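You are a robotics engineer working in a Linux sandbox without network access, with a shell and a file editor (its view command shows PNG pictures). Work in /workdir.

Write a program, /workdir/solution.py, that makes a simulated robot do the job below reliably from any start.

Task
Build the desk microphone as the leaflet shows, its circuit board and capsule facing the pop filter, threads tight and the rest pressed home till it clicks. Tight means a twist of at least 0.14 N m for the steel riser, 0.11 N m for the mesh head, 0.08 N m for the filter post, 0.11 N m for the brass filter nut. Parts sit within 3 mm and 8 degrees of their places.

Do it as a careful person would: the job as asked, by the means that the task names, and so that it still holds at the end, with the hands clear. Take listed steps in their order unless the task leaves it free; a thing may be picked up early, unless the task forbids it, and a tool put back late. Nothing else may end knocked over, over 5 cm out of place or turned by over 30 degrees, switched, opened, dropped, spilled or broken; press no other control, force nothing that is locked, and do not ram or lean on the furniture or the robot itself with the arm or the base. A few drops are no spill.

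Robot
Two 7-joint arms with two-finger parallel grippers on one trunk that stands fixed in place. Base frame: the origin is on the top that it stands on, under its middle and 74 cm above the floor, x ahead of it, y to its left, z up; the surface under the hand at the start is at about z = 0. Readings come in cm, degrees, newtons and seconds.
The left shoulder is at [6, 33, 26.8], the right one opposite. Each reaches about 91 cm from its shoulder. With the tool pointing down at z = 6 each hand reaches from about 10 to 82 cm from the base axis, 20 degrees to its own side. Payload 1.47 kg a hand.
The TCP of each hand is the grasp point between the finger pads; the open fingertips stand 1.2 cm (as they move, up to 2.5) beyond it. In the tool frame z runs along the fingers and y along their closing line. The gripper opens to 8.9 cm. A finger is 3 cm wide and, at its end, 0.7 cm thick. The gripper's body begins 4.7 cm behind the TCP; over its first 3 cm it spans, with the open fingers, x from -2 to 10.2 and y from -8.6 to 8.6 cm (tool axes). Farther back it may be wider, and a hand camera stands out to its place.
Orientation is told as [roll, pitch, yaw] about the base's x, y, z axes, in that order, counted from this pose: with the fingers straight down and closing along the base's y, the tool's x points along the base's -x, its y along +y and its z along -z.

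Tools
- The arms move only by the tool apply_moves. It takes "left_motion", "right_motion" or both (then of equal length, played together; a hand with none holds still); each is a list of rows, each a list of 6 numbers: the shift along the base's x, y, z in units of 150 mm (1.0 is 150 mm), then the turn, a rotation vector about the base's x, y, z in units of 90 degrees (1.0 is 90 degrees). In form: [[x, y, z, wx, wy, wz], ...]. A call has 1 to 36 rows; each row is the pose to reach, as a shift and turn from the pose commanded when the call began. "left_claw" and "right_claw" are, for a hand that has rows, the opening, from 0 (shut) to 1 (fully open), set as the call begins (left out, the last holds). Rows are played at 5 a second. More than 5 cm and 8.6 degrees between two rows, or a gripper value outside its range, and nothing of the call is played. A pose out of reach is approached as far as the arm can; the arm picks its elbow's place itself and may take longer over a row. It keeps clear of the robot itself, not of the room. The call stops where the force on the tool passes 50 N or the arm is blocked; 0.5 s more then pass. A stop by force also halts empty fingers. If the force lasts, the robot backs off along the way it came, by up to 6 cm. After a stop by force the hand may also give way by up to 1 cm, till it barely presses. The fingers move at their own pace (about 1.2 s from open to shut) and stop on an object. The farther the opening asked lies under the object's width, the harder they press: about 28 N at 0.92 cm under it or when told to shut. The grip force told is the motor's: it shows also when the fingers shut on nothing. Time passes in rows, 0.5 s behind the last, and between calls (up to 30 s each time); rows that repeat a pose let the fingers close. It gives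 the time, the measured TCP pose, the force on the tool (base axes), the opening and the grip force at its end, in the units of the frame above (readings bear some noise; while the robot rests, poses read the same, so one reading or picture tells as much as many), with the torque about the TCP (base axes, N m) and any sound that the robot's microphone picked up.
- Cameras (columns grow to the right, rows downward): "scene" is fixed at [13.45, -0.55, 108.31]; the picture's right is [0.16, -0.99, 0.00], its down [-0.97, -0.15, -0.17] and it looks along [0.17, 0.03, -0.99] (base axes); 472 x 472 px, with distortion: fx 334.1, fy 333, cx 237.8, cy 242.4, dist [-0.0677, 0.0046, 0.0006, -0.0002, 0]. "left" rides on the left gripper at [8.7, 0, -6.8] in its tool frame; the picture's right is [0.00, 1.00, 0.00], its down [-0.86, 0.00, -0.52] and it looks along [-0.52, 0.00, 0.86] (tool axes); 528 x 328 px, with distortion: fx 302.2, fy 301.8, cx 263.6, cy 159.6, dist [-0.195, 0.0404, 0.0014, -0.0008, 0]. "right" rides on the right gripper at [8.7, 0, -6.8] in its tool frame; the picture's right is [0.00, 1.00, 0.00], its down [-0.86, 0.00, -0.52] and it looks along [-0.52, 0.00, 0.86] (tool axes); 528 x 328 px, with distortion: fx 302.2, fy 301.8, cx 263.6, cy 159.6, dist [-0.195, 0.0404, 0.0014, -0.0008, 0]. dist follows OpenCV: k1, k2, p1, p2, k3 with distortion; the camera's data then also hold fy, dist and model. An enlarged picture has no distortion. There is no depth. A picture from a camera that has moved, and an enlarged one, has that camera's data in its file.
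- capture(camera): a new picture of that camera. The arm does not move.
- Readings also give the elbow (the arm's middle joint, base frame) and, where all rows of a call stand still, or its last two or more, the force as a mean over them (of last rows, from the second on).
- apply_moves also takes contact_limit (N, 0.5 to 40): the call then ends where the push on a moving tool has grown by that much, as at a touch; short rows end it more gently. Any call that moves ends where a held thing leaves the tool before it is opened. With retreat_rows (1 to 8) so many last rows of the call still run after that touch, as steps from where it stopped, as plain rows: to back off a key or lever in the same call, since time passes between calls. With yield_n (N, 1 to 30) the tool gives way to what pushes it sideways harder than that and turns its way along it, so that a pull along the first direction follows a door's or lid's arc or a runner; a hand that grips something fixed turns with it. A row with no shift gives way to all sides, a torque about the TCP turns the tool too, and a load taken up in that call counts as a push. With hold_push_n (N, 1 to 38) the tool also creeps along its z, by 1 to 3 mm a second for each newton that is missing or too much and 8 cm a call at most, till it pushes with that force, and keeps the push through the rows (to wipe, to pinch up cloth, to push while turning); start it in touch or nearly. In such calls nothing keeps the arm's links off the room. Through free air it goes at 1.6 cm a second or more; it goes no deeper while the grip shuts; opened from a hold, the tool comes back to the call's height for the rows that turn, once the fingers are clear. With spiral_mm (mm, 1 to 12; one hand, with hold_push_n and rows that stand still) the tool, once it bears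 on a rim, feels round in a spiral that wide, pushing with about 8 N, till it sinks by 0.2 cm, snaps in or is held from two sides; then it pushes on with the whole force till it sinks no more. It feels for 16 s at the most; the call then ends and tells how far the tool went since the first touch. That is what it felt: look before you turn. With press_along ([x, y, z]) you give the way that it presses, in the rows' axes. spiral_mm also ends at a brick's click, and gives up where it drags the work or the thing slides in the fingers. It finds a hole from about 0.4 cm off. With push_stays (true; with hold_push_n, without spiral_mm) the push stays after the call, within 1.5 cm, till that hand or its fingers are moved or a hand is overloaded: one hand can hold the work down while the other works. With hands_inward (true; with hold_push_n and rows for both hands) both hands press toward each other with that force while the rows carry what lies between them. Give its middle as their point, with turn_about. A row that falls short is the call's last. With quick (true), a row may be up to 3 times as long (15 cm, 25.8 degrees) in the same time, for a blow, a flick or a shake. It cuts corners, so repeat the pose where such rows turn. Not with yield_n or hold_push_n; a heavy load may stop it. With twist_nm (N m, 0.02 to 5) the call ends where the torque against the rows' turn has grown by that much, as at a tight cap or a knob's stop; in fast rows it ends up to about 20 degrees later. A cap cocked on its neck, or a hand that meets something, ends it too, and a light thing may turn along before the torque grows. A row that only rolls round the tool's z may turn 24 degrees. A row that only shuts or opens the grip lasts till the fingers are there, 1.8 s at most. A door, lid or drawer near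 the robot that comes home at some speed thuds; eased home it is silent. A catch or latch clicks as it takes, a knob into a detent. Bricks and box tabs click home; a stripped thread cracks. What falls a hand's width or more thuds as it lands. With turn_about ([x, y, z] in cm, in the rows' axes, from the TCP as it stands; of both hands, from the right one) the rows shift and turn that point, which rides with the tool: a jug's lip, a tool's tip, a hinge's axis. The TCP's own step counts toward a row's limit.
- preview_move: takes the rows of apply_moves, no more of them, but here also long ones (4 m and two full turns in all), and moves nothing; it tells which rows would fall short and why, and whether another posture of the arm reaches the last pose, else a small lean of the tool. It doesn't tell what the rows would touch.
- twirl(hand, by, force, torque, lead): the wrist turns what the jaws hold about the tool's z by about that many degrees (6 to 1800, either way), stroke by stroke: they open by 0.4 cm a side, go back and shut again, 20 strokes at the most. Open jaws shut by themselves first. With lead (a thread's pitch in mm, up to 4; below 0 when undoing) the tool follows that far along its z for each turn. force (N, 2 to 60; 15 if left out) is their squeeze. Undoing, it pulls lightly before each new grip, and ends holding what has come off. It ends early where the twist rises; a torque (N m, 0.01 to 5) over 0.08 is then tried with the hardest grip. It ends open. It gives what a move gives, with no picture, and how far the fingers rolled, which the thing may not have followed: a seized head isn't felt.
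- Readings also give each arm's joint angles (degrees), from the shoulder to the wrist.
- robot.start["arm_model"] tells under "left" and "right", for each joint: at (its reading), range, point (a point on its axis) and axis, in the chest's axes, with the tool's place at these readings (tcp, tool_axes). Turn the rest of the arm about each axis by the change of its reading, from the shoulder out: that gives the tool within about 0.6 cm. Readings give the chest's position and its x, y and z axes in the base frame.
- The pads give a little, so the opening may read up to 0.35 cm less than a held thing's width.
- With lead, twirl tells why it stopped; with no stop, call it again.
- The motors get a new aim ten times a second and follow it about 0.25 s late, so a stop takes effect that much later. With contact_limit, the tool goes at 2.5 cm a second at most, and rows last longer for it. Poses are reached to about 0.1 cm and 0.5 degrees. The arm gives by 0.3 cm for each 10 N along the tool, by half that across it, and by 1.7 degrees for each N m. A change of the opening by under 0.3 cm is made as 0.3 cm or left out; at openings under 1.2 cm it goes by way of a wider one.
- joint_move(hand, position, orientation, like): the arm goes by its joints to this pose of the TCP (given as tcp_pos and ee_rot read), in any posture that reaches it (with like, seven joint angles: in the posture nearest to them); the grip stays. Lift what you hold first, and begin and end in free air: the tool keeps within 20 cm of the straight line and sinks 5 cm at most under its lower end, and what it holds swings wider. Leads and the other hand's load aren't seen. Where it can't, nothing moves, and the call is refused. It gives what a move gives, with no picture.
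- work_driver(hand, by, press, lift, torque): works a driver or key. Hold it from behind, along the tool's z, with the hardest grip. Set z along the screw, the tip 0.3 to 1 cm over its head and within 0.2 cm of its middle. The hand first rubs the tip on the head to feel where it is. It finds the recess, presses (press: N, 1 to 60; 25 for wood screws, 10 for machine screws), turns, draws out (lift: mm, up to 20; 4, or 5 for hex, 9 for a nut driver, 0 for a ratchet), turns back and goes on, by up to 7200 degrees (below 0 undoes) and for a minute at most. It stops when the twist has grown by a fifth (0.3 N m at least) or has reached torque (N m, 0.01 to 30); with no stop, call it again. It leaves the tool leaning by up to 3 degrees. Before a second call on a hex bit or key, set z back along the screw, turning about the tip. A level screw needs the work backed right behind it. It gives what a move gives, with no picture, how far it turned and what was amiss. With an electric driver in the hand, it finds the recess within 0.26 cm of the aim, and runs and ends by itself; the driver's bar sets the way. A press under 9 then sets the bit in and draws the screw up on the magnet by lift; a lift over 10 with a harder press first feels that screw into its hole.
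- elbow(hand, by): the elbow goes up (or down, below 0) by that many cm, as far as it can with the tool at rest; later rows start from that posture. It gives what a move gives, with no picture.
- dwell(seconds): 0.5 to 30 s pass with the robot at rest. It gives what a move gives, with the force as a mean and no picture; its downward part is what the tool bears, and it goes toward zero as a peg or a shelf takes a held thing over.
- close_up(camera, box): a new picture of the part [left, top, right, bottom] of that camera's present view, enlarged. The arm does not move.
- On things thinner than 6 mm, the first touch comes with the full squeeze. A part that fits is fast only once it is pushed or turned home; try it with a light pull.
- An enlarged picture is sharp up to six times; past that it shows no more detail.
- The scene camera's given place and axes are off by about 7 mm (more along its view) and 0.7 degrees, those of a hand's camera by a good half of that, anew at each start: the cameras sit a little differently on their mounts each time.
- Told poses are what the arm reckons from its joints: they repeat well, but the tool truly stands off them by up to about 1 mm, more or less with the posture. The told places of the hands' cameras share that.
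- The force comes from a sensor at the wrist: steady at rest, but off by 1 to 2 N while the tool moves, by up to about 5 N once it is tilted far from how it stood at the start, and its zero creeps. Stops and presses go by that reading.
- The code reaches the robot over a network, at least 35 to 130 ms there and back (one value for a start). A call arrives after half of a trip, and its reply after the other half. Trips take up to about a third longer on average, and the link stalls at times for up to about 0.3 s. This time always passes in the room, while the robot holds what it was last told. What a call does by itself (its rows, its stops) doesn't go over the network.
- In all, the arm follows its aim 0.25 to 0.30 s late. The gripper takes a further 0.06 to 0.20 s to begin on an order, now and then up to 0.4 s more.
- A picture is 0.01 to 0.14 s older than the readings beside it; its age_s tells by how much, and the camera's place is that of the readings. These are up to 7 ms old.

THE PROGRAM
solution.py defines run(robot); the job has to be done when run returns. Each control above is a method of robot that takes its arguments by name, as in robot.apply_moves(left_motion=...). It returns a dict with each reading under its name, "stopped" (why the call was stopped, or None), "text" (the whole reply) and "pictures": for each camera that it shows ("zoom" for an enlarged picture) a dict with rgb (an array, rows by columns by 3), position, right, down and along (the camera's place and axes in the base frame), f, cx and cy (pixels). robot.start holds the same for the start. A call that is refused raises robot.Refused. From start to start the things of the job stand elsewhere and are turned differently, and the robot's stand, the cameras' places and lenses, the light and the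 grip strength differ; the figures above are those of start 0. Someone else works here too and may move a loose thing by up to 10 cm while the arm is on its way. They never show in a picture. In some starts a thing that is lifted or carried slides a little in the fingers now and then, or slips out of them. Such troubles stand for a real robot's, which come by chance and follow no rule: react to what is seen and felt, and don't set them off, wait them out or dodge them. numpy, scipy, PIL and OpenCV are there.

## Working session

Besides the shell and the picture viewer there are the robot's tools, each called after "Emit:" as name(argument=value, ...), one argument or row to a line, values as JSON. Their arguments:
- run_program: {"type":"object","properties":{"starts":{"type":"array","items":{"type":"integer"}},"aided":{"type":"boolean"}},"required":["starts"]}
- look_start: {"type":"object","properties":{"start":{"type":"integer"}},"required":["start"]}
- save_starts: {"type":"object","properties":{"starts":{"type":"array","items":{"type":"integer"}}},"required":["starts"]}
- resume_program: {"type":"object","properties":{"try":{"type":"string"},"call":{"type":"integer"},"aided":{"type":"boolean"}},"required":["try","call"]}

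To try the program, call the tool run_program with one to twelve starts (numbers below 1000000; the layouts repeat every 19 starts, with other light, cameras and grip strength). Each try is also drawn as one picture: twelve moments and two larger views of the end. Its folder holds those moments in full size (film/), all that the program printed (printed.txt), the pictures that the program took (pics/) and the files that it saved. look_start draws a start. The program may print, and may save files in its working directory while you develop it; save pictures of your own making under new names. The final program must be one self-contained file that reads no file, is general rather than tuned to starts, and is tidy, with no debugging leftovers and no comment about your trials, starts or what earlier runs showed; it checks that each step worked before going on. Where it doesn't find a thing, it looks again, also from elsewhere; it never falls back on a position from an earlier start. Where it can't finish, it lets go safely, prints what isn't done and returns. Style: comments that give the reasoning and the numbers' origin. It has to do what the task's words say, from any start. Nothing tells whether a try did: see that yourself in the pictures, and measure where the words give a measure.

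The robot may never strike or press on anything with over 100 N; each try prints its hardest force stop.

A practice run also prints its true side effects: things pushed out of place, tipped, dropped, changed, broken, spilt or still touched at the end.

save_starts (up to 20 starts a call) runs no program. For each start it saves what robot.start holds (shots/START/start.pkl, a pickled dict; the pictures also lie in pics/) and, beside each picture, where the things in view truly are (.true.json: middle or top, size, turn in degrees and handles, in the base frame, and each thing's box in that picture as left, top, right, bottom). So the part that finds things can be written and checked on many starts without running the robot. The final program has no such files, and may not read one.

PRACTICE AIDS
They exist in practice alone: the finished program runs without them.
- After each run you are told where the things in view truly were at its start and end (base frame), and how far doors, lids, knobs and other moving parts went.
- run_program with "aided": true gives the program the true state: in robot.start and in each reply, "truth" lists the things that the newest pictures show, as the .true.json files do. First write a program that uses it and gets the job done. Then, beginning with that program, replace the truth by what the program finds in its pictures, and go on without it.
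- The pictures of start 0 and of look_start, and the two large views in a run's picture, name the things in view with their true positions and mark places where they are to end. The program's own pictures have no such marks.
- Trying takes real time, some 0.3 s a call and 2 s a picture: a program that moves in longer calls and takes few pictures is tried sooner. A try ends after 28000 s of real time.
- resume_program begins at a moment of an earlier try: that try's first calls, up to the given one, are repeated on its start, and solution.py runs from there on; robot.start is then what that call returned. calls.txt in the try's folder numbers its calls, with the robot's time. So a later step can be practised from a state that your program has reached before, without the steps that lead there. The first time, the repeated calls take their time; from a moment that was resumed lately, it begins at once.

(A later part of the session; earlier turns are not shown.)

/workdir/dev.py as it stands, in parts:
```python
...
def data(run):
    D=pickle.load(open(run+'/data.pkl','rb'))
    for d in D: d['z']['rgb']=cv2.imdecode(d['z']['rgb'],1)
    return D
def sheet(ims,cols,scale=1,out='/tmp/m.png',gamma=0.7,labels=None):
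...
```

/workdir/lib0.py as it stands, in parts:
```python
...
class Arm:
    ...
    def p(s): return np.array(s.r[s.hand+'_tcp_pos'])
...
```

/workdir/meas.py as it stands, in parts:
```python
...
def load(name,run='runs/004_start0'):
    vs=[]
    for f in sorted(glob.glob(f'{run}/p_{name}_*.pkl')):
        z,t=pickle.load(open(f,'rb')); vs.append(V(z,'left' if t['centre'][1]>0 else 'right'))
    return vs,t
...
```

```bash
cd /workdir; cat dev.py; cat mk.sh; cat lastlog.sh; cat exp_common.py; cat exp_common2.py
```

```text
import pickle,glob,numpy as np,cv2
from PIL import Image
np.set_printoptions(precision=3,suppress=True,linewidth=170)
def data(run):
    D=pickle.load(open(run+'/data.pkl','rb'))
    for d in D: d['z']['rgb']=cv2.imdecode(d['z']['rgb'],1)
    return D
def sheet(ims,cols,scale=1,out='/tmp/m.png',gamma=0.7,labels=None):
    ims=[np.array(i) for i in ims]
    ims=[cv2.resize((255*(i/255.)**gamma).astype(np.uint8),None,fx=scale,fy=scale,interpolation=cv2.INTER_AREA if scale<1 else cv2.INTER_CUBIC) for i in ims]
    h=max(i.shape[0] for i in ims); w=max(i.shape[1] for i in ims)
    W=np.zeros((h*((len(ims)+cols-1)//cols),w*cols,3),np.uint8)
    for k,i in enumerate(ims):
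        if i.ndim==2: i=np.dstack([i]*3)
        if labels: i=cv2.putText(np.ascontiguousarray(i),str(labels[k]),(2,11),0,.4,(255,255,0),1)
        W[k//cols*h:k//cols*h+i.shape[0],k%cols*w:k%cols*w+i.shape[1]]=i
    Image.fromarray(W).save(out)
def src(*names):
    import glob
    return ''.join(open(f).read() for n in names for f in sorted(glob.glob(f'/workdir/src/{n}_*.py')))
#!/bin/sh
# usage: ./mk.sh runfile  -> experiment solution.py
cat src/a_geom.py src/b_shapes.py src/c_parts.py src/e_arm.py lib0.py exp_common.py exp_common2.py "$1" > solution.py
#!/bin/sh
cd /workdir; d=$(ls -d runs/* | tail -n 1); echo $d; sed 's/stopped in row [0-9]* ([a-z]* hand): the force on the tool changed by as muc*/CONTACT/' $d/log.txt | cut -c1-${1:-300}; tail -n 1 $d/calls.txt; date
CH={}
def chains(robot):
    d=pickle.load(open('/workdir/shots/0/start.pkl','rb')) if 0 else None
    for h in ('left','right'): CH[h]=Chain(MODEL[h],pose([0,0,26.81]))
def canon(h,p,R,q7=None):
    ch=CH[h]; sg=-1 if h=='left' else 1; best=None
    for s in ((q7,) if q7 is not None else (-120,0,120)):
        q=ch.solve(pose(p,R),[sg*heading(np.array(p)-ch.shoulder),-20,0,130,0,80,s],0.5,60)
        if q is not None and (best is None or ch.margin(q)>ch.margin(best)): best=q
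    return [float(x) for x in best]
def jm(H,p,R): H.jm(p,R,like=canon(H.hand,p,R))
def park(H):
    H.go([*H.p[:2],max(33,H.p[2])]); s=1 if H.hand=='left' else -1
    jm(H,[16,s*58,35],Rz(s*120)@R0)
def TIP(w): return tip_reach(w)
def turn_to(H,p,yaw,step=3):
    # upright tool, choosing the way round that joint 7 allows
    y0=R2rpy(H.R)[2]; d=wrap(yaw-y0); q7=H.r[H.hand+'_joint angles'][6]; sg=1 if H.hand=='left' else -1
    sh=CH[H.hand].shoulder; dh=wrap(heading(np.array(p)-sh)-heading(H.p-sh))
    if abs(q7+sg*(d-dh))>172: d-=360*np.sign(d)
    n=int(np.ceil(abs(d)/150)) or 1; p0=H.p
    for k in range(1,n+1): H.go(p0+(np.array(p)-p0)*k/n,Rz(y0+d*k/n)@R0,step=step)
def pick(H,n,yaw,tipz,w,off=(0,0,0),opening=1.6):
    t=truth(H.r)[n]; c=np.array(t['centre'])+rot(Z,t['yaw'])@off
    H.go([*H.p[:2],max(33,H.p[2])]); R=Rz(yaw)@R0
    jm(H,[*c[:2],33],R); H.go([*c[:2],t['foot_top_z'][1]+5],R,claw=min(1,(w+opening)/8.9))
    H.go([*c[:2],tipz+TIP(w)],R,contact_limit=5); H.grip(0); rec(H,'grip',n)
def carry(H,n,xy,bottom,yaw,via,off=(0,0,0)):
    H.go([*H.p[:2],via]); turn_to(H,[*xy,via],yaw)
    t=truth(H.r)[n]; H.go([*xy,H.p[2]+bottom-t['foot_top_z'][0]],Rz(yaw)@R0)
    t=truth(H.r)[n]; c=np.array(t['centre'])+rot(Z,t['yaw'])@off
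    H.go(H.p+[xy[0]-c[0],xy[1]-c[1],0],Rz(yaw)@R0); rec(H,'hover',n)
    save(H.pic(),'h_'+n,dict(hand=H.hand,p=H.p,R=H.R,t=truth(H.r)))
def press(H,n,forces=(4,10,16,22,28)):
    H.by([0,0,-3],step=.15,contact_limit=3); rec(H,'touch',n)
    for f in forces:
        H.call([[0]*6]*8,hold_push_n=f); rec(H,f'push{f}',n)
        if 'click' in H.r['text']: break
def release(H,n,w):
    H.grip(w+1.5); H.by([0,0,6]); rec(H,'released',n,'foot')
def standup(H,n,al,along,w,spot,d=0.9,xc=0.6,length=None,tilt=90,axis_z=None):
    t=truth(H.r)[n]; a=level(t['yaw']); Rp=rot(Z,t['yaw'])@rot(Y,tilt)
    o=np.array(t['centre'])-Rp[:,2]*t['size'][2]/2
    if axis_z: o[2]=axis_z
    c=o+Rp[:,2]*along; R=Rz(t['yaw']+180)@Ry(-al)@R0; p=c-R@[xc,0,TIP(w)-d]
    H.go([*H.p[:2],max(33,H.p[2])]); jm(H,p+[0,0,30],R); H.go(p+[0,0,5],R,claw=(w+1.6)/8.9); H.go(p,R,contact_limit=5); H.grip(0); rec(H,'grip',n)
    G=inv(pose(H.p,H.R))@pose(o,Rp); H.by([0,0,14])
    save(H.pic(),'t_'+n,dict(hand=H.hand,p=H.p,R=H.R,G=G))
    sh=CH[H.hand].shoulder; spot=np.array([*spot,0.])
    Tt=min((pose(spot,rot(Z,h))@inv(G) for h in range(0,360,5)),key=lambda Tt:abs(wrap(heading(-Tt[:3,2])-heading(spot-sh)-(10 if H.hand=='left' else -10))))
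    turn_to(H,[*H.p],R2rpy(H.R)[2]); turn_to(H,[*Tt[:2,3],16],heading(-Tt[:3,2]))
    H.go(Tt[:3,3]+[0,0,10],Tt[:3,:3],step=3); H.go(Tt[:3,3]+[0,0,1],Tt[:3,:3]); H.by([0,0,-1.5],step=.1,contact_limit=2); rec(H,'set',n)
    H.grip(w+1.6); H.by(-H.R[:,2]*5+[0,0,1.5]); H.by([0,0,12]); rec(H,'stood',n)
    H.go(H.p+[0,0,10],Rz(heading(-Tt[:3,2]))@R0)
STUD=np.array([38.33,5.46])
MODEL={'left': {'at': [61.77, -33.08, -25.14, 127.66, -13.31, 83.1, -137.9], 'range': [[-175.0, 175.0], [-116.0, 118.0], [-175.0, 175.0], [-3.0, 181.0], [-175.0, 175.0], [-95.0, 178.0], [-175.0, 175.0]], 'point': [[6.0, 33.0, 0.0], [6.0, 33.0, 0.0], [-1.56, 47.09, 24.56], [2.29, 44.64, 27.15], [29.45, 22.64, 30.49], [29.45, 22.64, 30.49], [35.08, 17.53, 20.78]], 'axis': [[0.0, 0.0, -1.0], [0.8811, 0.4729, 0.0], [0.2581, -0.4809, -0.8379], [0.6293, 0.7418, -0.2319], [-0.738, 0.6638, 0.1209], [0.6684, 0.7438, -0.0035], [0.0028, 0.0021, 1.0]], 'slides': [False, False, False, False, False, False, False], 'tcp': [35.03, 17.5, 5.8], 'tool_axes': [[-1.0, -0.0027, 0.0028], [-0.0027, 1.0, -0.0021], [-0.0028, -0.0021, -1.0]]}, 'right': {'at': [82.66, -23.65, -51.49, 124.88, -19.35, 71.4, -139.95], 'range': [[-175.0, 175.0], [-116.0, 118.0], [-175.0, 175.0], [-3.0, 181.0], [-175.0, 175.0], [-95.0, 178.0], [-175.0, 175.0]], 'point': [[6.0, -33.0, 0.0], [6.0, -33.0, 0.0], [4.5, -44.66, 26.84], [8.96, -42.21, 28.15], [37.25, -21.8, 24.16], [37.25, -21.8, 24.16], [43.07, -16.91, 14.46]], 'axis': [[0.0, 0.0, 1.0], [-0.9918, 0.1278, 0.0], [-0.0513, -0.3979, 0.916], [-0.526, 0.7905, 0.3139], [0.7257, 0.6096, -0.3189], [-0.6432, 0.7657, -0.0002], [0.0001, -0.0001, -1.0]], 'slides': [False, False, False, False, False, False, False], 'tcp': [43.07, -16.92, -0.52], 'tool_axes': [[-1.0, 0.0002, -0.0001], [0.0002, 1.0, -0.0001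], [0.0001, -0.0001, -1.0]]}}
class Stop(Exception): pass
SKIP=False
def need(ok,why):
    if not ok: log('STOP',why); raise Stop(why)
def cen(H,n,off=(0,0,0)):
    t=truth(H.r)[n]; return np.array(t['centre'])+rot(Z,t['yaw'])@off
def see_all(H):
    if 'truth' in H.r and SKIP: return truth(H.r)
    r=H.robot.capture(camera='scene'); H.r=dict(H.r); H.r['truth']=r['truth']; return truth(r)
def pick(H,n,yaw,tipz,w,off=(0,0,0),opening=1.6,hi=33):
    see_all(H)
    for _ in range(3):
        t=truth(H.r)[n]; c=cen(H,n,off); yw=yaw(t['yaw']) if callable(yaw) else yaw
        H.go([*H.p[:2],max(hi,H.p[2])]); R=Rz(yw)@R0
        jm(H,[*c[:2],hi],R); H.go([*c[:2],t['foot_top_z'][1]+6],R,claw=min(1,(w+opening)/8.9)); H.pic()
        if np.linalg.norm(cen(H,n,off)-c)<.3: break
        log('moved',n)
    H.go([*c[:2],tipz+TIP(w)],R,contact_limit=5); H.grip(0); rec(H,'grip',n)
    need(abs(H.r[H.hand+'_width']-w)<.5,'grip '+n)
def standup(H,n,al,along,w,spot,d=0.9,xc=0.6,length=None,tilt=90,axis_z=None,lane=10,dy=0):
    see_all(H)
    for _ in range(3):
        t=dict(truth(H.r)[n]); t["yaw"]+=dy; a=level(t["yaw"]); Rp=rot(Z,t['yaw'])@rot(Y,tilt)
        o=np.array(t['centre'])-Rp[:,2]*t['size'][2]/2
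        if axis_z: o[2]=axis_z
        c=o+Rp[:,2]*along; R=Rz(t['yaw']+180)@Ry(-al)@R0; p=c-R@[xc,0,TIP(w)-d]
        H.go([*H.p[:2],max(33,H.p[2])]); jm(H,p+[0,0,30],R); H.go(p+[0,0,5],R,claw=(w+1.6)/8.9); H.pic()
        if np.linalg.norm(cen(H,n)-t['centre'])<.3: break
        log('moved',n)
    H.go(p,R,contact_limit=5); H.grip(0); rec(H,'grip',n); need(abs(H.r[H.hand+'_width']-w)<.5,'grip '+n)
    G=inv(pose(H.p,H.R))@pose(o,Rp); H.by([0,0,14]); rec(H,'lifted',n)
    save(H.pic(),'t_'+n,dict(hand=H.hand,p=H.p,R=H.R,G=G))
    sh=CH[H.hand].shoulder; spot=np.array([*spot,0.])
    Tt=min((pose(spot,rot(Z,h))@inv(G) for h in range(0,360,5)),key=lambda Tt:abs(wrap(heading(-Tt[:3,2])-heading(spot-sh)-(lane if H.hand=='left' else -lane))))
    turn_to(H,[*Tt[:2,3],26],heading(-Tt[:3,2])) if False else None
    H.go([*H.p[:2],26],Rz(R2rpy(H.R)[2])@R0); turn_to(H,[*Tt[:2,3],26],heading(-Tt[:3,2]))
    H.go(Tt[:3,3]+[0,0,10],Tt[:3,:3],step=3); H.go(Tt[:3,3]+[0,0,1],Tt[:3,:3]); rec(H,'above',n); H.by([0,0,-1.5],step=.1,contact_limit=2); rec(H,'set',n)
    H.grip(w+1.6); H.by(-H.R[:,2]*5+[0,0,1.5]); H.by([0,0,12]); rec(H,'stood',n)
    H.go(H.p+[0,0,10],Rz(heading(-Tt[:3,2]))@R0)
def heard(H): return 'heard' in H.r['text']
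def press(H,n,forces=(4,10,16),down=3):
    H.by([0,0,-down],step=.15,contact_limit=3); rec(H,'touch',n)
    for f in forces:
        H.call([[0]*6]*6,hold_push_n=f); rec(H,f'push{f}',n)
        if heard(H): return True
def tamp(H,n,xy,top,w,yaw,forces=(6,10,14,18,22,26,30,34,38)):
    H.go([*xy,top+TIP(w)+1.0+ (0 if H.p[2]>top+TIP(w)+1 else 0)],Rz(yaw)@R0) 
    return press(H,n,forces,2)
def tamp(H,n,xy,top,w,yaw,forces=(6,10,14,18,22,26,30,34,38)):
    need(np.linalg.norm(cen(H,n)[:2]-xy)<6,'not there '+n)
    H.go([*xy,max(H.p[2],top+TIP(w)+2)],Rz(yaw)@R0,claw=w/8.9); H.grip(w); H.go([*xy,top+TIP(w)+1],Rz(yaw)@R0)
    return press(H,n,forces,2)
def snap(H,n): save(H.pic(),n,dict(hand=H.hand,p=H.p,R=H.R,t=truth(H.r)))
KNOWN={'sleeve':{'centre':[34.0,32.1,2.5],'yaw':-63,'tilt':0,'foot_top_z':[0,5],'size':[4.1,4.1,5]},
'ring':{'centre':[11.4,-12.9,.3],'yaw':95,'tilt':0,'foot_top_z':[0,.6],'size':[4.2,4.2,.6]},
'deck':{'centre':[27.2,-18.5,1.4],'yaw':-92,'tilt':0,'foot_top_z':[0,2.8],'size':[4,4,2.8]},
'filter':{'centre':[39.6,-26,3.9],'yaw':148,'tilt':0,'foot_top_z':[0,7.8],'size':[2.2,10,7.8]},
'capsule':{'centre':[52.7,-20.6,.7],'yaw':-24,'tilt':99,'foot_top_z':[0,1.8],'size':[1.8,2.8,3.8]},
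'head':{'centre':[49.5,-9.1,2.1],'yaw':176,'tilt':90,'foot_top_z':[0,4.1],'size':[4.1,4.1,5.5]},
'post':{'centre':[57.5,-6.2,7.2],'yaw':-81,'tilt':0,'foot_top_z':[0,14.4],'size':[2.8,2.7,14.4]},
'nut':{'centre':[35,-5.5,.7],'yaw':-67,'tilt':0,'foot_top_z':[0,1.4],'size':[2.1,2.1,1.4]}}
def truth(r):
    KNOWN.update({t['name'].split()[-1]:t for t in r['truth']}); return dict(KNOWN)
POST=np.array([45.27,12.11])
def roll(H,by,step=24,**kw):
    n=int(np.ceil(abs(by)/step)); return H.call([[0,0,0,0,0,by*k/n/90] for k in range(1,n+1)],**kw)
def screw(H,n,w,stroke,tw,names,N=10,push=3,step=12):
    for k in range(N):
        y0=R2rpy(H.R)[2]; roll(H,-stroke,step,hold_push_n=push,twist_nm=tw); rec(H,'stroke',n,*names)
        if H.r['stopped']: return True
        H.grip(w+1.0); roll(H,stroke); H.grip(0)
```

```bash
cd /workdir && cat r1.py; cat r.py; cat lib0.py | head -120; ls runs | tail -20; python3 -c "
import pickle
s=pickle.load(open('shots/0/start.pkl','rb'))
print(s.keys()); print(s['arm_model']); print({k:v for k,v in s['pictures']['scene'].items() if k!='rgb'})"
```

```text
from dev import *
import sys,time
exec(src('a','b','c','d','e','f','g'))
PARTS={n:Part(n) for n in ORDER}
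def told(z): return pose(z['position'],np.array([z['right'],z['down'],z['along']]).T)
def mk(d,mount):
    tool=told(d['z'])@inv(TOLD_MOUNT); v=View(d['z'],tool@mount); v.blocked=v.cover(finger_solids(d['w']),tool,int(.1*v.focal[0]/10)); return v
def over(v,part,T):
    im=v.rgb.copy(); P,_=visible_edges(part.solids,T,v.eye,4/v.scale(T[:3,3]))
    for u in v.project(P): cv2.circle(im,(int(round(u[0]*8)),int(round(u[1]*8))),12,(255,255,0),-1,cv2.LINE_AA,3)
    im[v.blocked]=im[v.blocked]//2+np.uint8([100,0,0])
    return im
if __name__=='__main__':
  ims=[];labs=[];obs=[]
  for r in sorted(glob.glob('runs/027_*')):
    D=data(r)
    for h in ('left','right'):
        ds=[d for d in D if d['hand']==h]; g={d['tag']:d for d in ds}
        m=rough_mount(g['wide1']['z']); a0=0
        fine=[(g['fL']['z'],'open'),(g['fR']['z'],'open'),(g['f0']['z'],'shut')]
        m,a=exact_mount(fine,m)
        cast=colour_cast(mk(g['wide1'],m))
        print(r,h,m[:3,3]-TOLD_MOUNT[:3,3],rotvec(m[:3,:3]@TOLD_MOUNT[:3,:3].T),round(a0,2),round(a,2),cast)
        for d in ds:
            if d['tag'][:2]!='z_': continue
            n=d['tag'][2:]; t=d['truth'][n]; v=mk(d,m); c=np.array(t['centre']); t0=time.time()
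            rs=recognise([PARTS[k] for k in (['foot'] if n=='foot' else ORDER[1:])],v,cast,v.at_height(v.project(c),0),1.0)
            if not rs: print('  ',n,'none'); continue
            b=rs[0]; e=b[1].centre(b[2])-c
            alt=[x for x in rs if x[1] is not b[1] or angle_between(x[2][:3,2],b[2][:3,2])>30][:1]
            if b[1].name!=n or b[0]<1.2 or (alt and alt[0][0]>b[0]-.2) or np.abs(e[:2]).max()>.55: print('  ',n,'OK ' if b[1].name==n else 'BAD '+b[1].name,e.round(2),int(angle_between(b[2][:3,2],Z)),'yaw',int(wrap(heading(b[2][:3,2] if t['tilt'] else b[2][:3,0])-t['yaw'])) if t['tilt'] or n in ROLLS else '',np.round(b[3:],2),[(x[1].name,int(angle_between(x[2][:3,2],Z)),np.round(x[3:],2).tolist()) for x in alt],'%.1fs'%(time.time()-t0))
            ims.append(over(v,b[1],b[2])[:,100:428]); labs.append(n)
            if b[1].name==n: obs.append((r,h,n,v.camera@inv(m),b[1].centre(b[2]),c,m))
  sheet(ims,10,.5,labels=labs); pickle.dump(obs,open('/tmp/obs.pkl','wb'))
import time
def run(robot):
    t0=time.time(); chains(robot); Hs={h:Arm(robot,h) for h in ('left','right')}
    data=[]
    def keep(tag,H,z,tr=None):
        ok,buf=cv2.imencode('.png',z['rgb']); z=dict(z); z['rgb']=buf
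        data.append(dict(tag=tag,hand=H.hand,z=z,p=H.p,R=H.R,w=H.r[H.hand+'_width'],q=H.r[H.hand+'_joint angles'],truth=tr))
    def cz(H,box): return robot.close_up(camera=H.hand,box=box)['pictures']['zoom']
    for H in Hs.values(): H.go([*H.p[:2],42])
    for h,H in Hs.items(): s=1 if h=='left' else -1; jm(H,[16,s*58,38],Rz(s*120)@R0)
    for h,H in Hs.items():
        s=1 if h=='left' else -1; done=set()
        for k,(cam,yaw) in enumerate([((42,48,56),180),((58,20,56),180),((24,20,56),0)]):
            p,R=look_pose([cam[0],s*cam[1],0],cam[2],yaw,31.2); jm(H,p,R)
            pic=H.pic(); tr={t['name'].split()[-1]:t for t in H.r['truth']}; keep(f'wide{k}',H,pic,tr)
            for n,t in tr.items():
                c=np.array(t['centre'])
                if n in SOLIDS and (n not in done) and (c[1]*s>0 or n=='foot'):
                    u,v=project(pic,c)
                    if 30<u<500 and 25<v<(235 if k<2 else 300):
                        keep('z_'+n,H,zoom(robot,h,pic,c,max(t['size'])*1.3+2),tr); done.add(n)
            if k==1:
                keep('fL',H,cz(H,[20,205,218,328])); keep('fR',H,cz(H,[310,205,508,328]))
                H.grip(4.0,2); keep('f4',H,cz(H,[140,174,388,328]))
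                H.grip(0,2); keep('f0',H,cz(H,[150,186,378,328])); H.grip(8.9)
        jm(H,[16,s*58,38],Rz(s*120)@R0)
    pickle.dump(data,open('data.pkl','wb')); log('real',t0,time.time(),'robot',H.r['time_s'])
import numpy as np, json, pickle
from scipy.spatial.transform import Rotation as Rot
from PIL import Image
R0=np.diag([-1.,1,-1])
def rpy2R(r): return Rot.from_euler('xyz',r,degrees=True).as_matrix()@R0
def R2rpy(R): return Rot.from_matrix(R@R0).as_euler('xyz',degrees=True)
def Rz(a): return Rot.from_euler('z',a,degrees=True).as_matrix()
def Ry(a): return Rot.from_euler('y',a,degrees=True).as_matrix()
def Rx(a): return Rot.from_euler('x',a,degrees=True).as_matrix()
def project(p,P):
    d=np.asarray(P,float)-p['position']
    x,y,z=d@p['right'],d@p['down'],d@p['along']
    x=x/z;y=y/z
    if 'dist' in p:
        k1,k2,p1,p2,_=p['dist']; r2=x*x+y*y; s=1+k1*r2+k2*r2*r2
        x,y=x*s+2*p1*x*y+p2*(r2+2*x*x),y*s+p1*(r2+2*y*y)+2*p2*x*y
    return np.stack([p['f']*x+p['cx'],p.get('fy',p['f'])*y+p['cy']],-1)
CAMP=np.array([8.7,0,-6.8]); CAMA=np.array([-0.518,0,0.855])
def look_pose(target,dist,yaw,pitch):
    R=Rz(yaw)@Ry(pitch)@R0
    cam=np.asarray(target,float)-R@CAMA*dist
    return cam-R@CAMP,R
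class Arm:
    def __init__(s,robot,hand): s.robot=robot; s.hand=hand; s.r=robot.start
    def upd(s,r): s.r=r; return r
    @property
    def p(s): return np.array(s.r[s.hand+'_tcp_pos'])
    @property
    def R(s): return rpy2R(s.r[s.hand+'_ee_rot'])
    def show(s,tag=''):
        r=s.r;h=s.hand
        extra={k:v for k,v in r.items() if not(k.startswith(('left','right','chest')) or k in('text','truth','pictures','time_s','stopped','arm_model'))}
        log(f"{tag} t={r['time_s']} p={r[h+'_tcp_pos']} r={r[h+'_ee_rot']} F={r[h+'_contact_force']} T={r[h+'_torque']} w={r[h+'_width']} g={r[h+'_gripper_force']}",(r['stopped'] or '')[:150],{k:v for k,v in extra.items() if not k.startswith('stopped in')} or '')
    def rows(s,p,R,step=4.0,ang=7.5):
        d=np.asarray(p,float)-s.p; w=Rot.from_matrix(R@s.R.T).as_rotvec(degrees=True)
        n=int(max(1,np.ceil(np.linalg.norm(d)/step),np.ceil(np.linalg.norm(w)/ang)))
        return [list(np.r_[d*k/n/15,w*k/n/90]) for k in range(1,n+1)]
    def call(s,rows,claw=None,**kw):
        a={s.hand+'_motion':[[float(x) for x in r] for r in rows]}
        if claw is not None: a[s.hand+'_claw']=float(claw)
        return s.upd(s.robot.apply_moves(**a,**kw))
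    def go(s,p,R=None,claw=None,step=4.0,**kw):
        if R is None: R=s.R
        rows=s.rows(p,R,step)
        return s.call(rows[:36],claw,**kw)
    def by(s,d,step=4.0,claw=None,**kw):
        d=np.asarray(d,float); n=int(max(1,np.ceil(np.linalg.norm(d)/step)))
        return s.call([list(np.r_[d*k/n/15,0,0,0]) for k in range(1,n+1)],claw,**kw)
    def grip(s,w,n=1): return s.call([[0]*6]*n,claw=w/8.9)
    def jm(s,p,R,**kw): return s.upd(s.robot.joint_move(hand=s.hand,position=[float(x) for x in p],orientation=[float(x) for x in R2rpy(R)],**kw))
    def pic(s): 
        r=s.robot.capture(camera=s.hand)
        if 'truth' in r: s.r=dict(s.r,truth=r['truth'])
        return r['pictures'][s.hand]
def save(z,nm,extra=None):
    Image.fromarray(z['rgb']).save(nm+'.png'); pickle.dump((z,extra),open(nm+'.pkl','wb'))

def log(*a):
    with open('log.txt','a') as f: print(*a,file=f)
def truth(r):
    return {t['name'].split()[-1]:t for t in r['truth']}
def zoom(robot,hand,pic,c,s):
    u,v=project(pic,c); d=np.linalg.norm(c-pic['position'])
    h=max(s*0.62*pic['f']/d,27); w=h*528/328
    u=np.clip(u,w,528-w); v=np.clip(v,h,328-h)
    box=[max(0,u-w),max(0,v-h),min(528,u+w),min(328,v+h)]
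    return robot.close_up(camera=hand,box=[int(b) for b in box])['pictures']['zoom']
def tr(H,n):
    t=truth(H.r).get(n)
    return None if t is None else (t['centre'],t['yaw'],t['tilt'],t['foot_top_z'])
def extra(H):
    base=('time_s','left_','right_','chest','left joints','right joints','stops so far')
    return [l[:70] for l in H.r['text'].split('\n') if not l.startswith(base)]
def rec(H,tag,*names):
    r=H.r;h=H.hand
    log(f"{tag} t={r['time_s']} p={r[h+'_tcp_pos']} r={r[h+'_ee_rot']} F={r[h+'_contact_force']} T={r[h+'_torque']} w={r[h+'_width']} g={r[h+'_gripper_force']}",*extra(H),*[tr(H,n) for n in names])
011_start0
012_start0
013_start0
014_start0
015_start0
016_start0
017_start0
018_start0
019_start0
020_start0
021_start0
022_start0
023_start0
024_start0
025_start0
026_start0
027_start0
027_start1
027_start2
027_start4
dict_keys(['stopped', 'text', 'time_s', 'left_tcp_pos', 'left_ee_rot', 'left_contact_force', 'left_torque', 'left_width', 'left_gripper_force', 'left_joint angles', 'left_elbow', 'right_tcp_pos', 'right_ee_rot', 'right_contact_force', 'right_torque', 'right_width', 'right_gripper_force', 'right_joint angles', 'right_elbow', 'chest position', 'chest axes', 'pictures', 'arm_model'])
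{'left': {'at': [61.77, -33.08, -25.14, 127.66, -13.31, 83.1, -137.9], 'range': [[-175.0, 175.0], [-116.0, 118.0], [-175.0, 175.0], [-3.0, 181.0], [-175.0, 175.0], [-95.0, 178.0], [-175.0, 175.0]], 'point': [[6.0, 33.0, 0.0], [6.0, 33.0, 0.0], [-1.56, 47.09, 24.56], [2.29, 44.64, 27.15], [29.45, 22.64, 30.49], [29.45, 22.64, 30.49], [35.08, 17.53, 20.78]], 'axis': [[0.0, 0.0, -1.0], [0.8811, 0.4729, 0.0], [0.2581, -0.4809, -0.8379], [0.6293, 0.7418, -0.2319], [-0.738, 0.6638, 0.1209], [0.6684, 0.7438, -0.0035], [0.0028, 0.0021, 1.0]], 'slides': [False, False, False, False, False, False, False], 'tcp': [35.03, 17.5, 5.8], 'tool_axes': [[-1.0, -0.0027, 0.0028], [-0.0027, 1.0, -0.0021], [-0.0028, -0.0021, -1.0]]}, 'right': {'at': [82.66, -23.65, -51.49, 124.88, -19.35, 71.4, -139.95], 'range': [[-175.0, 175.0], [-116.0, 118.0], [-175.0, 175.0], [-3.0, 181.0], [-175.0, 175.0], [-95.0, 178.0], [-175.0, 175.0]], 'point': [[6.0, -33.0, 0.0], [6.0, -33.0, 0.0], [4.5, -44.66, 26.84], [8.96, -42.21, 28.15], [37.25, -21.8, 24.16], [37.25, -21.8, 24.16], [43.07, -16.91, 14.46]], 'axis': [[0.0, 0.0, 1.0], [-0.9918, 0.1278, 0.0], [-0.0513, -0.3979, 0.916], [-0.526, 0.7905, 0.3139], [0.7257, 0.6096, -0.3189], [-0.6432, 0.7657, -0.0002], [0.0001, -0.0001, -1.0]], 'slides': [False, False, False, False, False, False, False], 'tcp': [43.07, -16.92, -0.52], 'tool_axes': [[-1.0, 0.0002, -0.0001], [0.0002, 1.0, -0.0001], [0.0001, -0.0001, -1.0]]}}
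{'position': array([ 13.45,  -0.55, 108.31]), 'right': array([ 0.1558, -0.9878,  0.    ]), 'down': array([-0.9732, -0.1535, -0.1714]), 'along': array([ 0.1693,  0.0267, -0.9852]), 'f': 334.1, 'cx': 237.8, 'cy': 242.4, 'fy': 333.0, 'dist': array([-0.0677,  0.0046,  0.0006, -0.0002,  0.    ]), 'model': 'radial', 'age_s': 0.042}
```

View /workdir/start0/pics/000_scene.png

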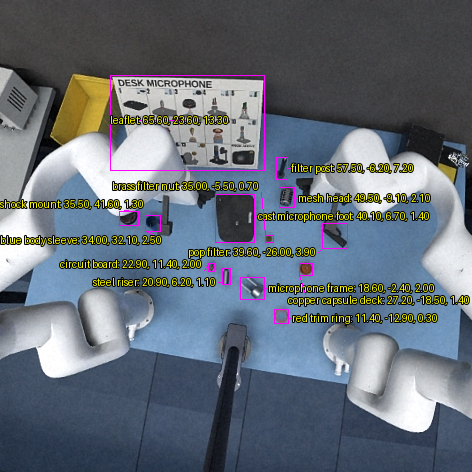

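```bash
cd /workdir && cat > /tmp/a.py <<'E'
import sys; sys.path.insert(0,'/workdir')
from dev import *
D=data('runs/027_start1')
ims=[d['z']['rgb'] for d in D if d['tag'].startswith('wide')]
sheet(ims,3,1,gamma=1)
E
python3 /tmp/a.py; python3 - <<'E'
import json,glob
for s in range(19):
    t=json.load(open(f'/workdir/shots/{s}/pics/000_scene.true.json'))
    if s==0: print(type(t), t[0] if isinstance(t,list) else list(t.items())[:2])
E
```

```text
<class 'dict'> [('time_s', 0.0), ('things', [{'name': 'cast microphone foot', 'centre': [40.1, 6.7, 1.4], 'size': [16.2, 13.0, 2.7], 'yaw': 8.0, 'tilt': 0, 'foot_top_z': [0.0, 2.7], 'box': [215, 194, 254, 242]}, {'name': 'circuit board', 'centre': [22.9, 11.4, 2.0], 'size': [1.6, 2.6, 4.0], 'yaw': -117.0, 'tilt': 0, 'foot_top_z': [0.0, 4.0], 'box': [208, 263, 214, 271]}, {'name': 'blue body sleeve', 'centre': [34.0, 32.1, 2.5], 'size': [4.1, 4.1, 5.0], 'yaw': -63.0, 'tilt': 0, 'foot_top_z': [0.0, 5.0], 'box': [145, 215, 160, 231]}, {'name': 'red trim ring', 'centre': [11.4, -12.9, 0.3], 'size': [4.2, 4.2, 0.6], 'yaw': 95.0, 'tilt': 0, 'foot_top_z': [0.0, 0.6], 'box': [274, 309, 288, 323]}, {'name': 'pop filter', 'centre': [39.6, -26.0, 3.9], 'size': [2.2, 10.0, 7.8], 'yaw': 148.0, 'tilt': 0, 'foot_top_z': [0.0, 7.8], 'box': [322, 223, 347, 248]}, {'name': 'steel riser', 'centre': [20.9, 6.2, 1.1], 'size': [2.2, 2.2, 5.0], 'yaw': 6.0, 'tilt': 90, 'foot_top_z': [0.0, 2.2], 'box': [222, 268, 230, 284]}, {'name': 'shock mount', 'centre': [35.5, 41.6, 1.3], 'size': [5.8, 5.8, 2.5], 'yaw': 99.0, 'tilt': 0, 'foot_top_z': [0.0, 2.5], 'box': [119, 211, 138, 225]}, {'name': 'microphone frame', 'centre': [18.6, -2.4, 2.0], 'size': [3.9, 3.9, 6.6], 'yaw': 58.0, 'tilt': 90, 'foot_top_z': [0.0, 3.9], 'box': [240, 277, 264, 299]}, {'name':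 'copper capsule deck', 'centre': [27.2, -18.5, 1.4], 'size': [4.0, 4.0, 2.8], 'yaw': -92.0, 'tilt': 0, 'foot_top_z': [0.0, 2.8], 'box': [299, 263, 312, 275]}, {'name': 'gold capsule', 'centre': [52.7, -20.6, 0.7], 'size': [1.8, 2.8, 3.8], 'yaw': -24.0, 'tilt': 99, 'foot_top_z': [-0.5, 1.9]}, {'name': 'mesh head', 'centre': [49.5, -9.1, 2.1], 'size': [4.1, 4.1, 5.5], 'yaw': 176.0, 'tilt': 90, 'foot_top_z': [0.0, 4.1], 'box': [279, 187, 294, 207]}, {'name': 'filter post', 'centre': [57.5, -6.2, 7.2], 'size': [2.8, 2.7, 14.4], 'yaw': -81.0, 'tilt': 0, 'foot_top_z': [0.0, 14.4], 'box': [276, 157, 287, 179]}, {'name': 'brass filter nut', 'centre': [35.0, -5.5, 0.7], 'size': [2.1, 2.1, 1.4], 'yaw': -67.0, 'tilt': 0, 'foot_top_z': [0.0, 1.4], 'box': [265, 235, 273, 242]}, {'name': 'leaflet', 'centre': [65.6, 23.6, 13.3], 'size': [42.0, 19.3, 26.5], 'yaw': -84.0, 'tilt': 0, 'foot_top_z': [0.0, 26.5], 'box': [110, 75, 264, 170]}, {'name': 'solder station heat knob', 'centre': [63.0, -49.1, 2.8], 'handles': [[62.8, -49.1, 2.8]], 'moves': 'turns', 'axis': [0.98, -0.17, 0.0], 'pivot': [63.8, -49.3, 2.8], 'now': 0.0, 'shut_open': [0.0, 270.0]}])]
```

View /tmp/m.png

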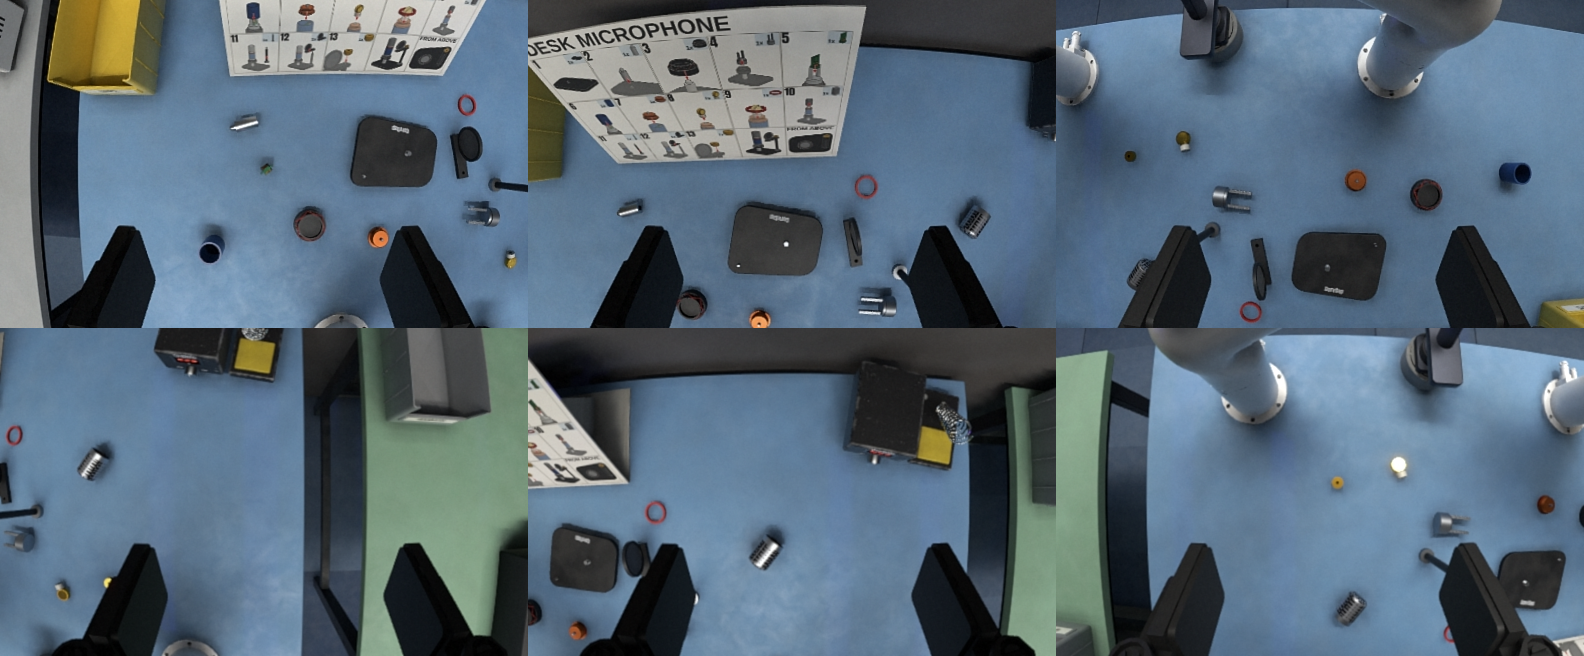

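```bash
cd /workdir && cat > layouts.py <<'E'
import json,glob,numpy as np
def layout(s):
    T={}
    for f in sorted(glob.glob(f'/workdir/shots/{s}/pics/*.true.json')):
        for t in json.load(open(f))['things']: T[t['name'].split()[-1]]=t
    return T
E
cat > /tmp/a.py <<'E'
import sys; sys.path.insert(0,'/workdir')
from dev import *
from layouts import layout
ims=[]
K=3
def px(p): return (int((65-p[1])*K),int((82-p[0])*K))
for s in range(19):
    im=np.full((92*K,130*K,3),255,np.uint8); T=layout(s)
    for y in (33,-33): cv2.circle(im,px((6,y)),6*K,(150,150,150),-1)
    cv2.circle(im,px((0,0)),5*K,(150,150,150),-1)
    for n,t in T.items():
        if 'size' not in t: continue
        c=np.array(t['centre'][:2]); a=np.radians(t['yaw']); sx,sy,sz=t['size']
        if t['tilt']>45: sx=sz
        u=np.array([np.cos(a),np.sin(a)]); v=np.array([-u[1],u[0]])
        P=np.array([px(c+i*u*sx/2+j*v*sy/2) for i,j in((1,1),(1,-1),(-1,-1),(-1,1))])
        cv2.polylines(im,[P],True,(200,0,0) if t['tilt']>45 else (0,0,0),1)
        if t['tilt']>45: cv2.line(im,px(c),px(c+u*5),(200,0,0),1)
        if n=='foot':
            o=c-1.9*u-1.0*v; cv2.circle(im,px(o),5,(0,150,0),-1); cv2.circle(im,px(o+7.8*u+5.62*v),3,(0,0,200),-1)
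        else: cv2.putText(im,n[:2],(px(c)[0]+6,px(c)[1]),0,.35,(0,0,255),1)
    cv2.putText(im,str(s)+' '+' '.join(n for n in 'riser mount frame board sleeve deck capsule ring head post filter nut'.split() if n not in T),(2,12),0,.4,(0,0,0),1)
    cv2.rectangle(im,(0,0),(130*K-1,92*K-1),(0,0,0),1)
    ims.append(im)
sheet(ims,5,1,gamma=1)
E
python3 /tmp/a.py
```

```text
(no output)
```

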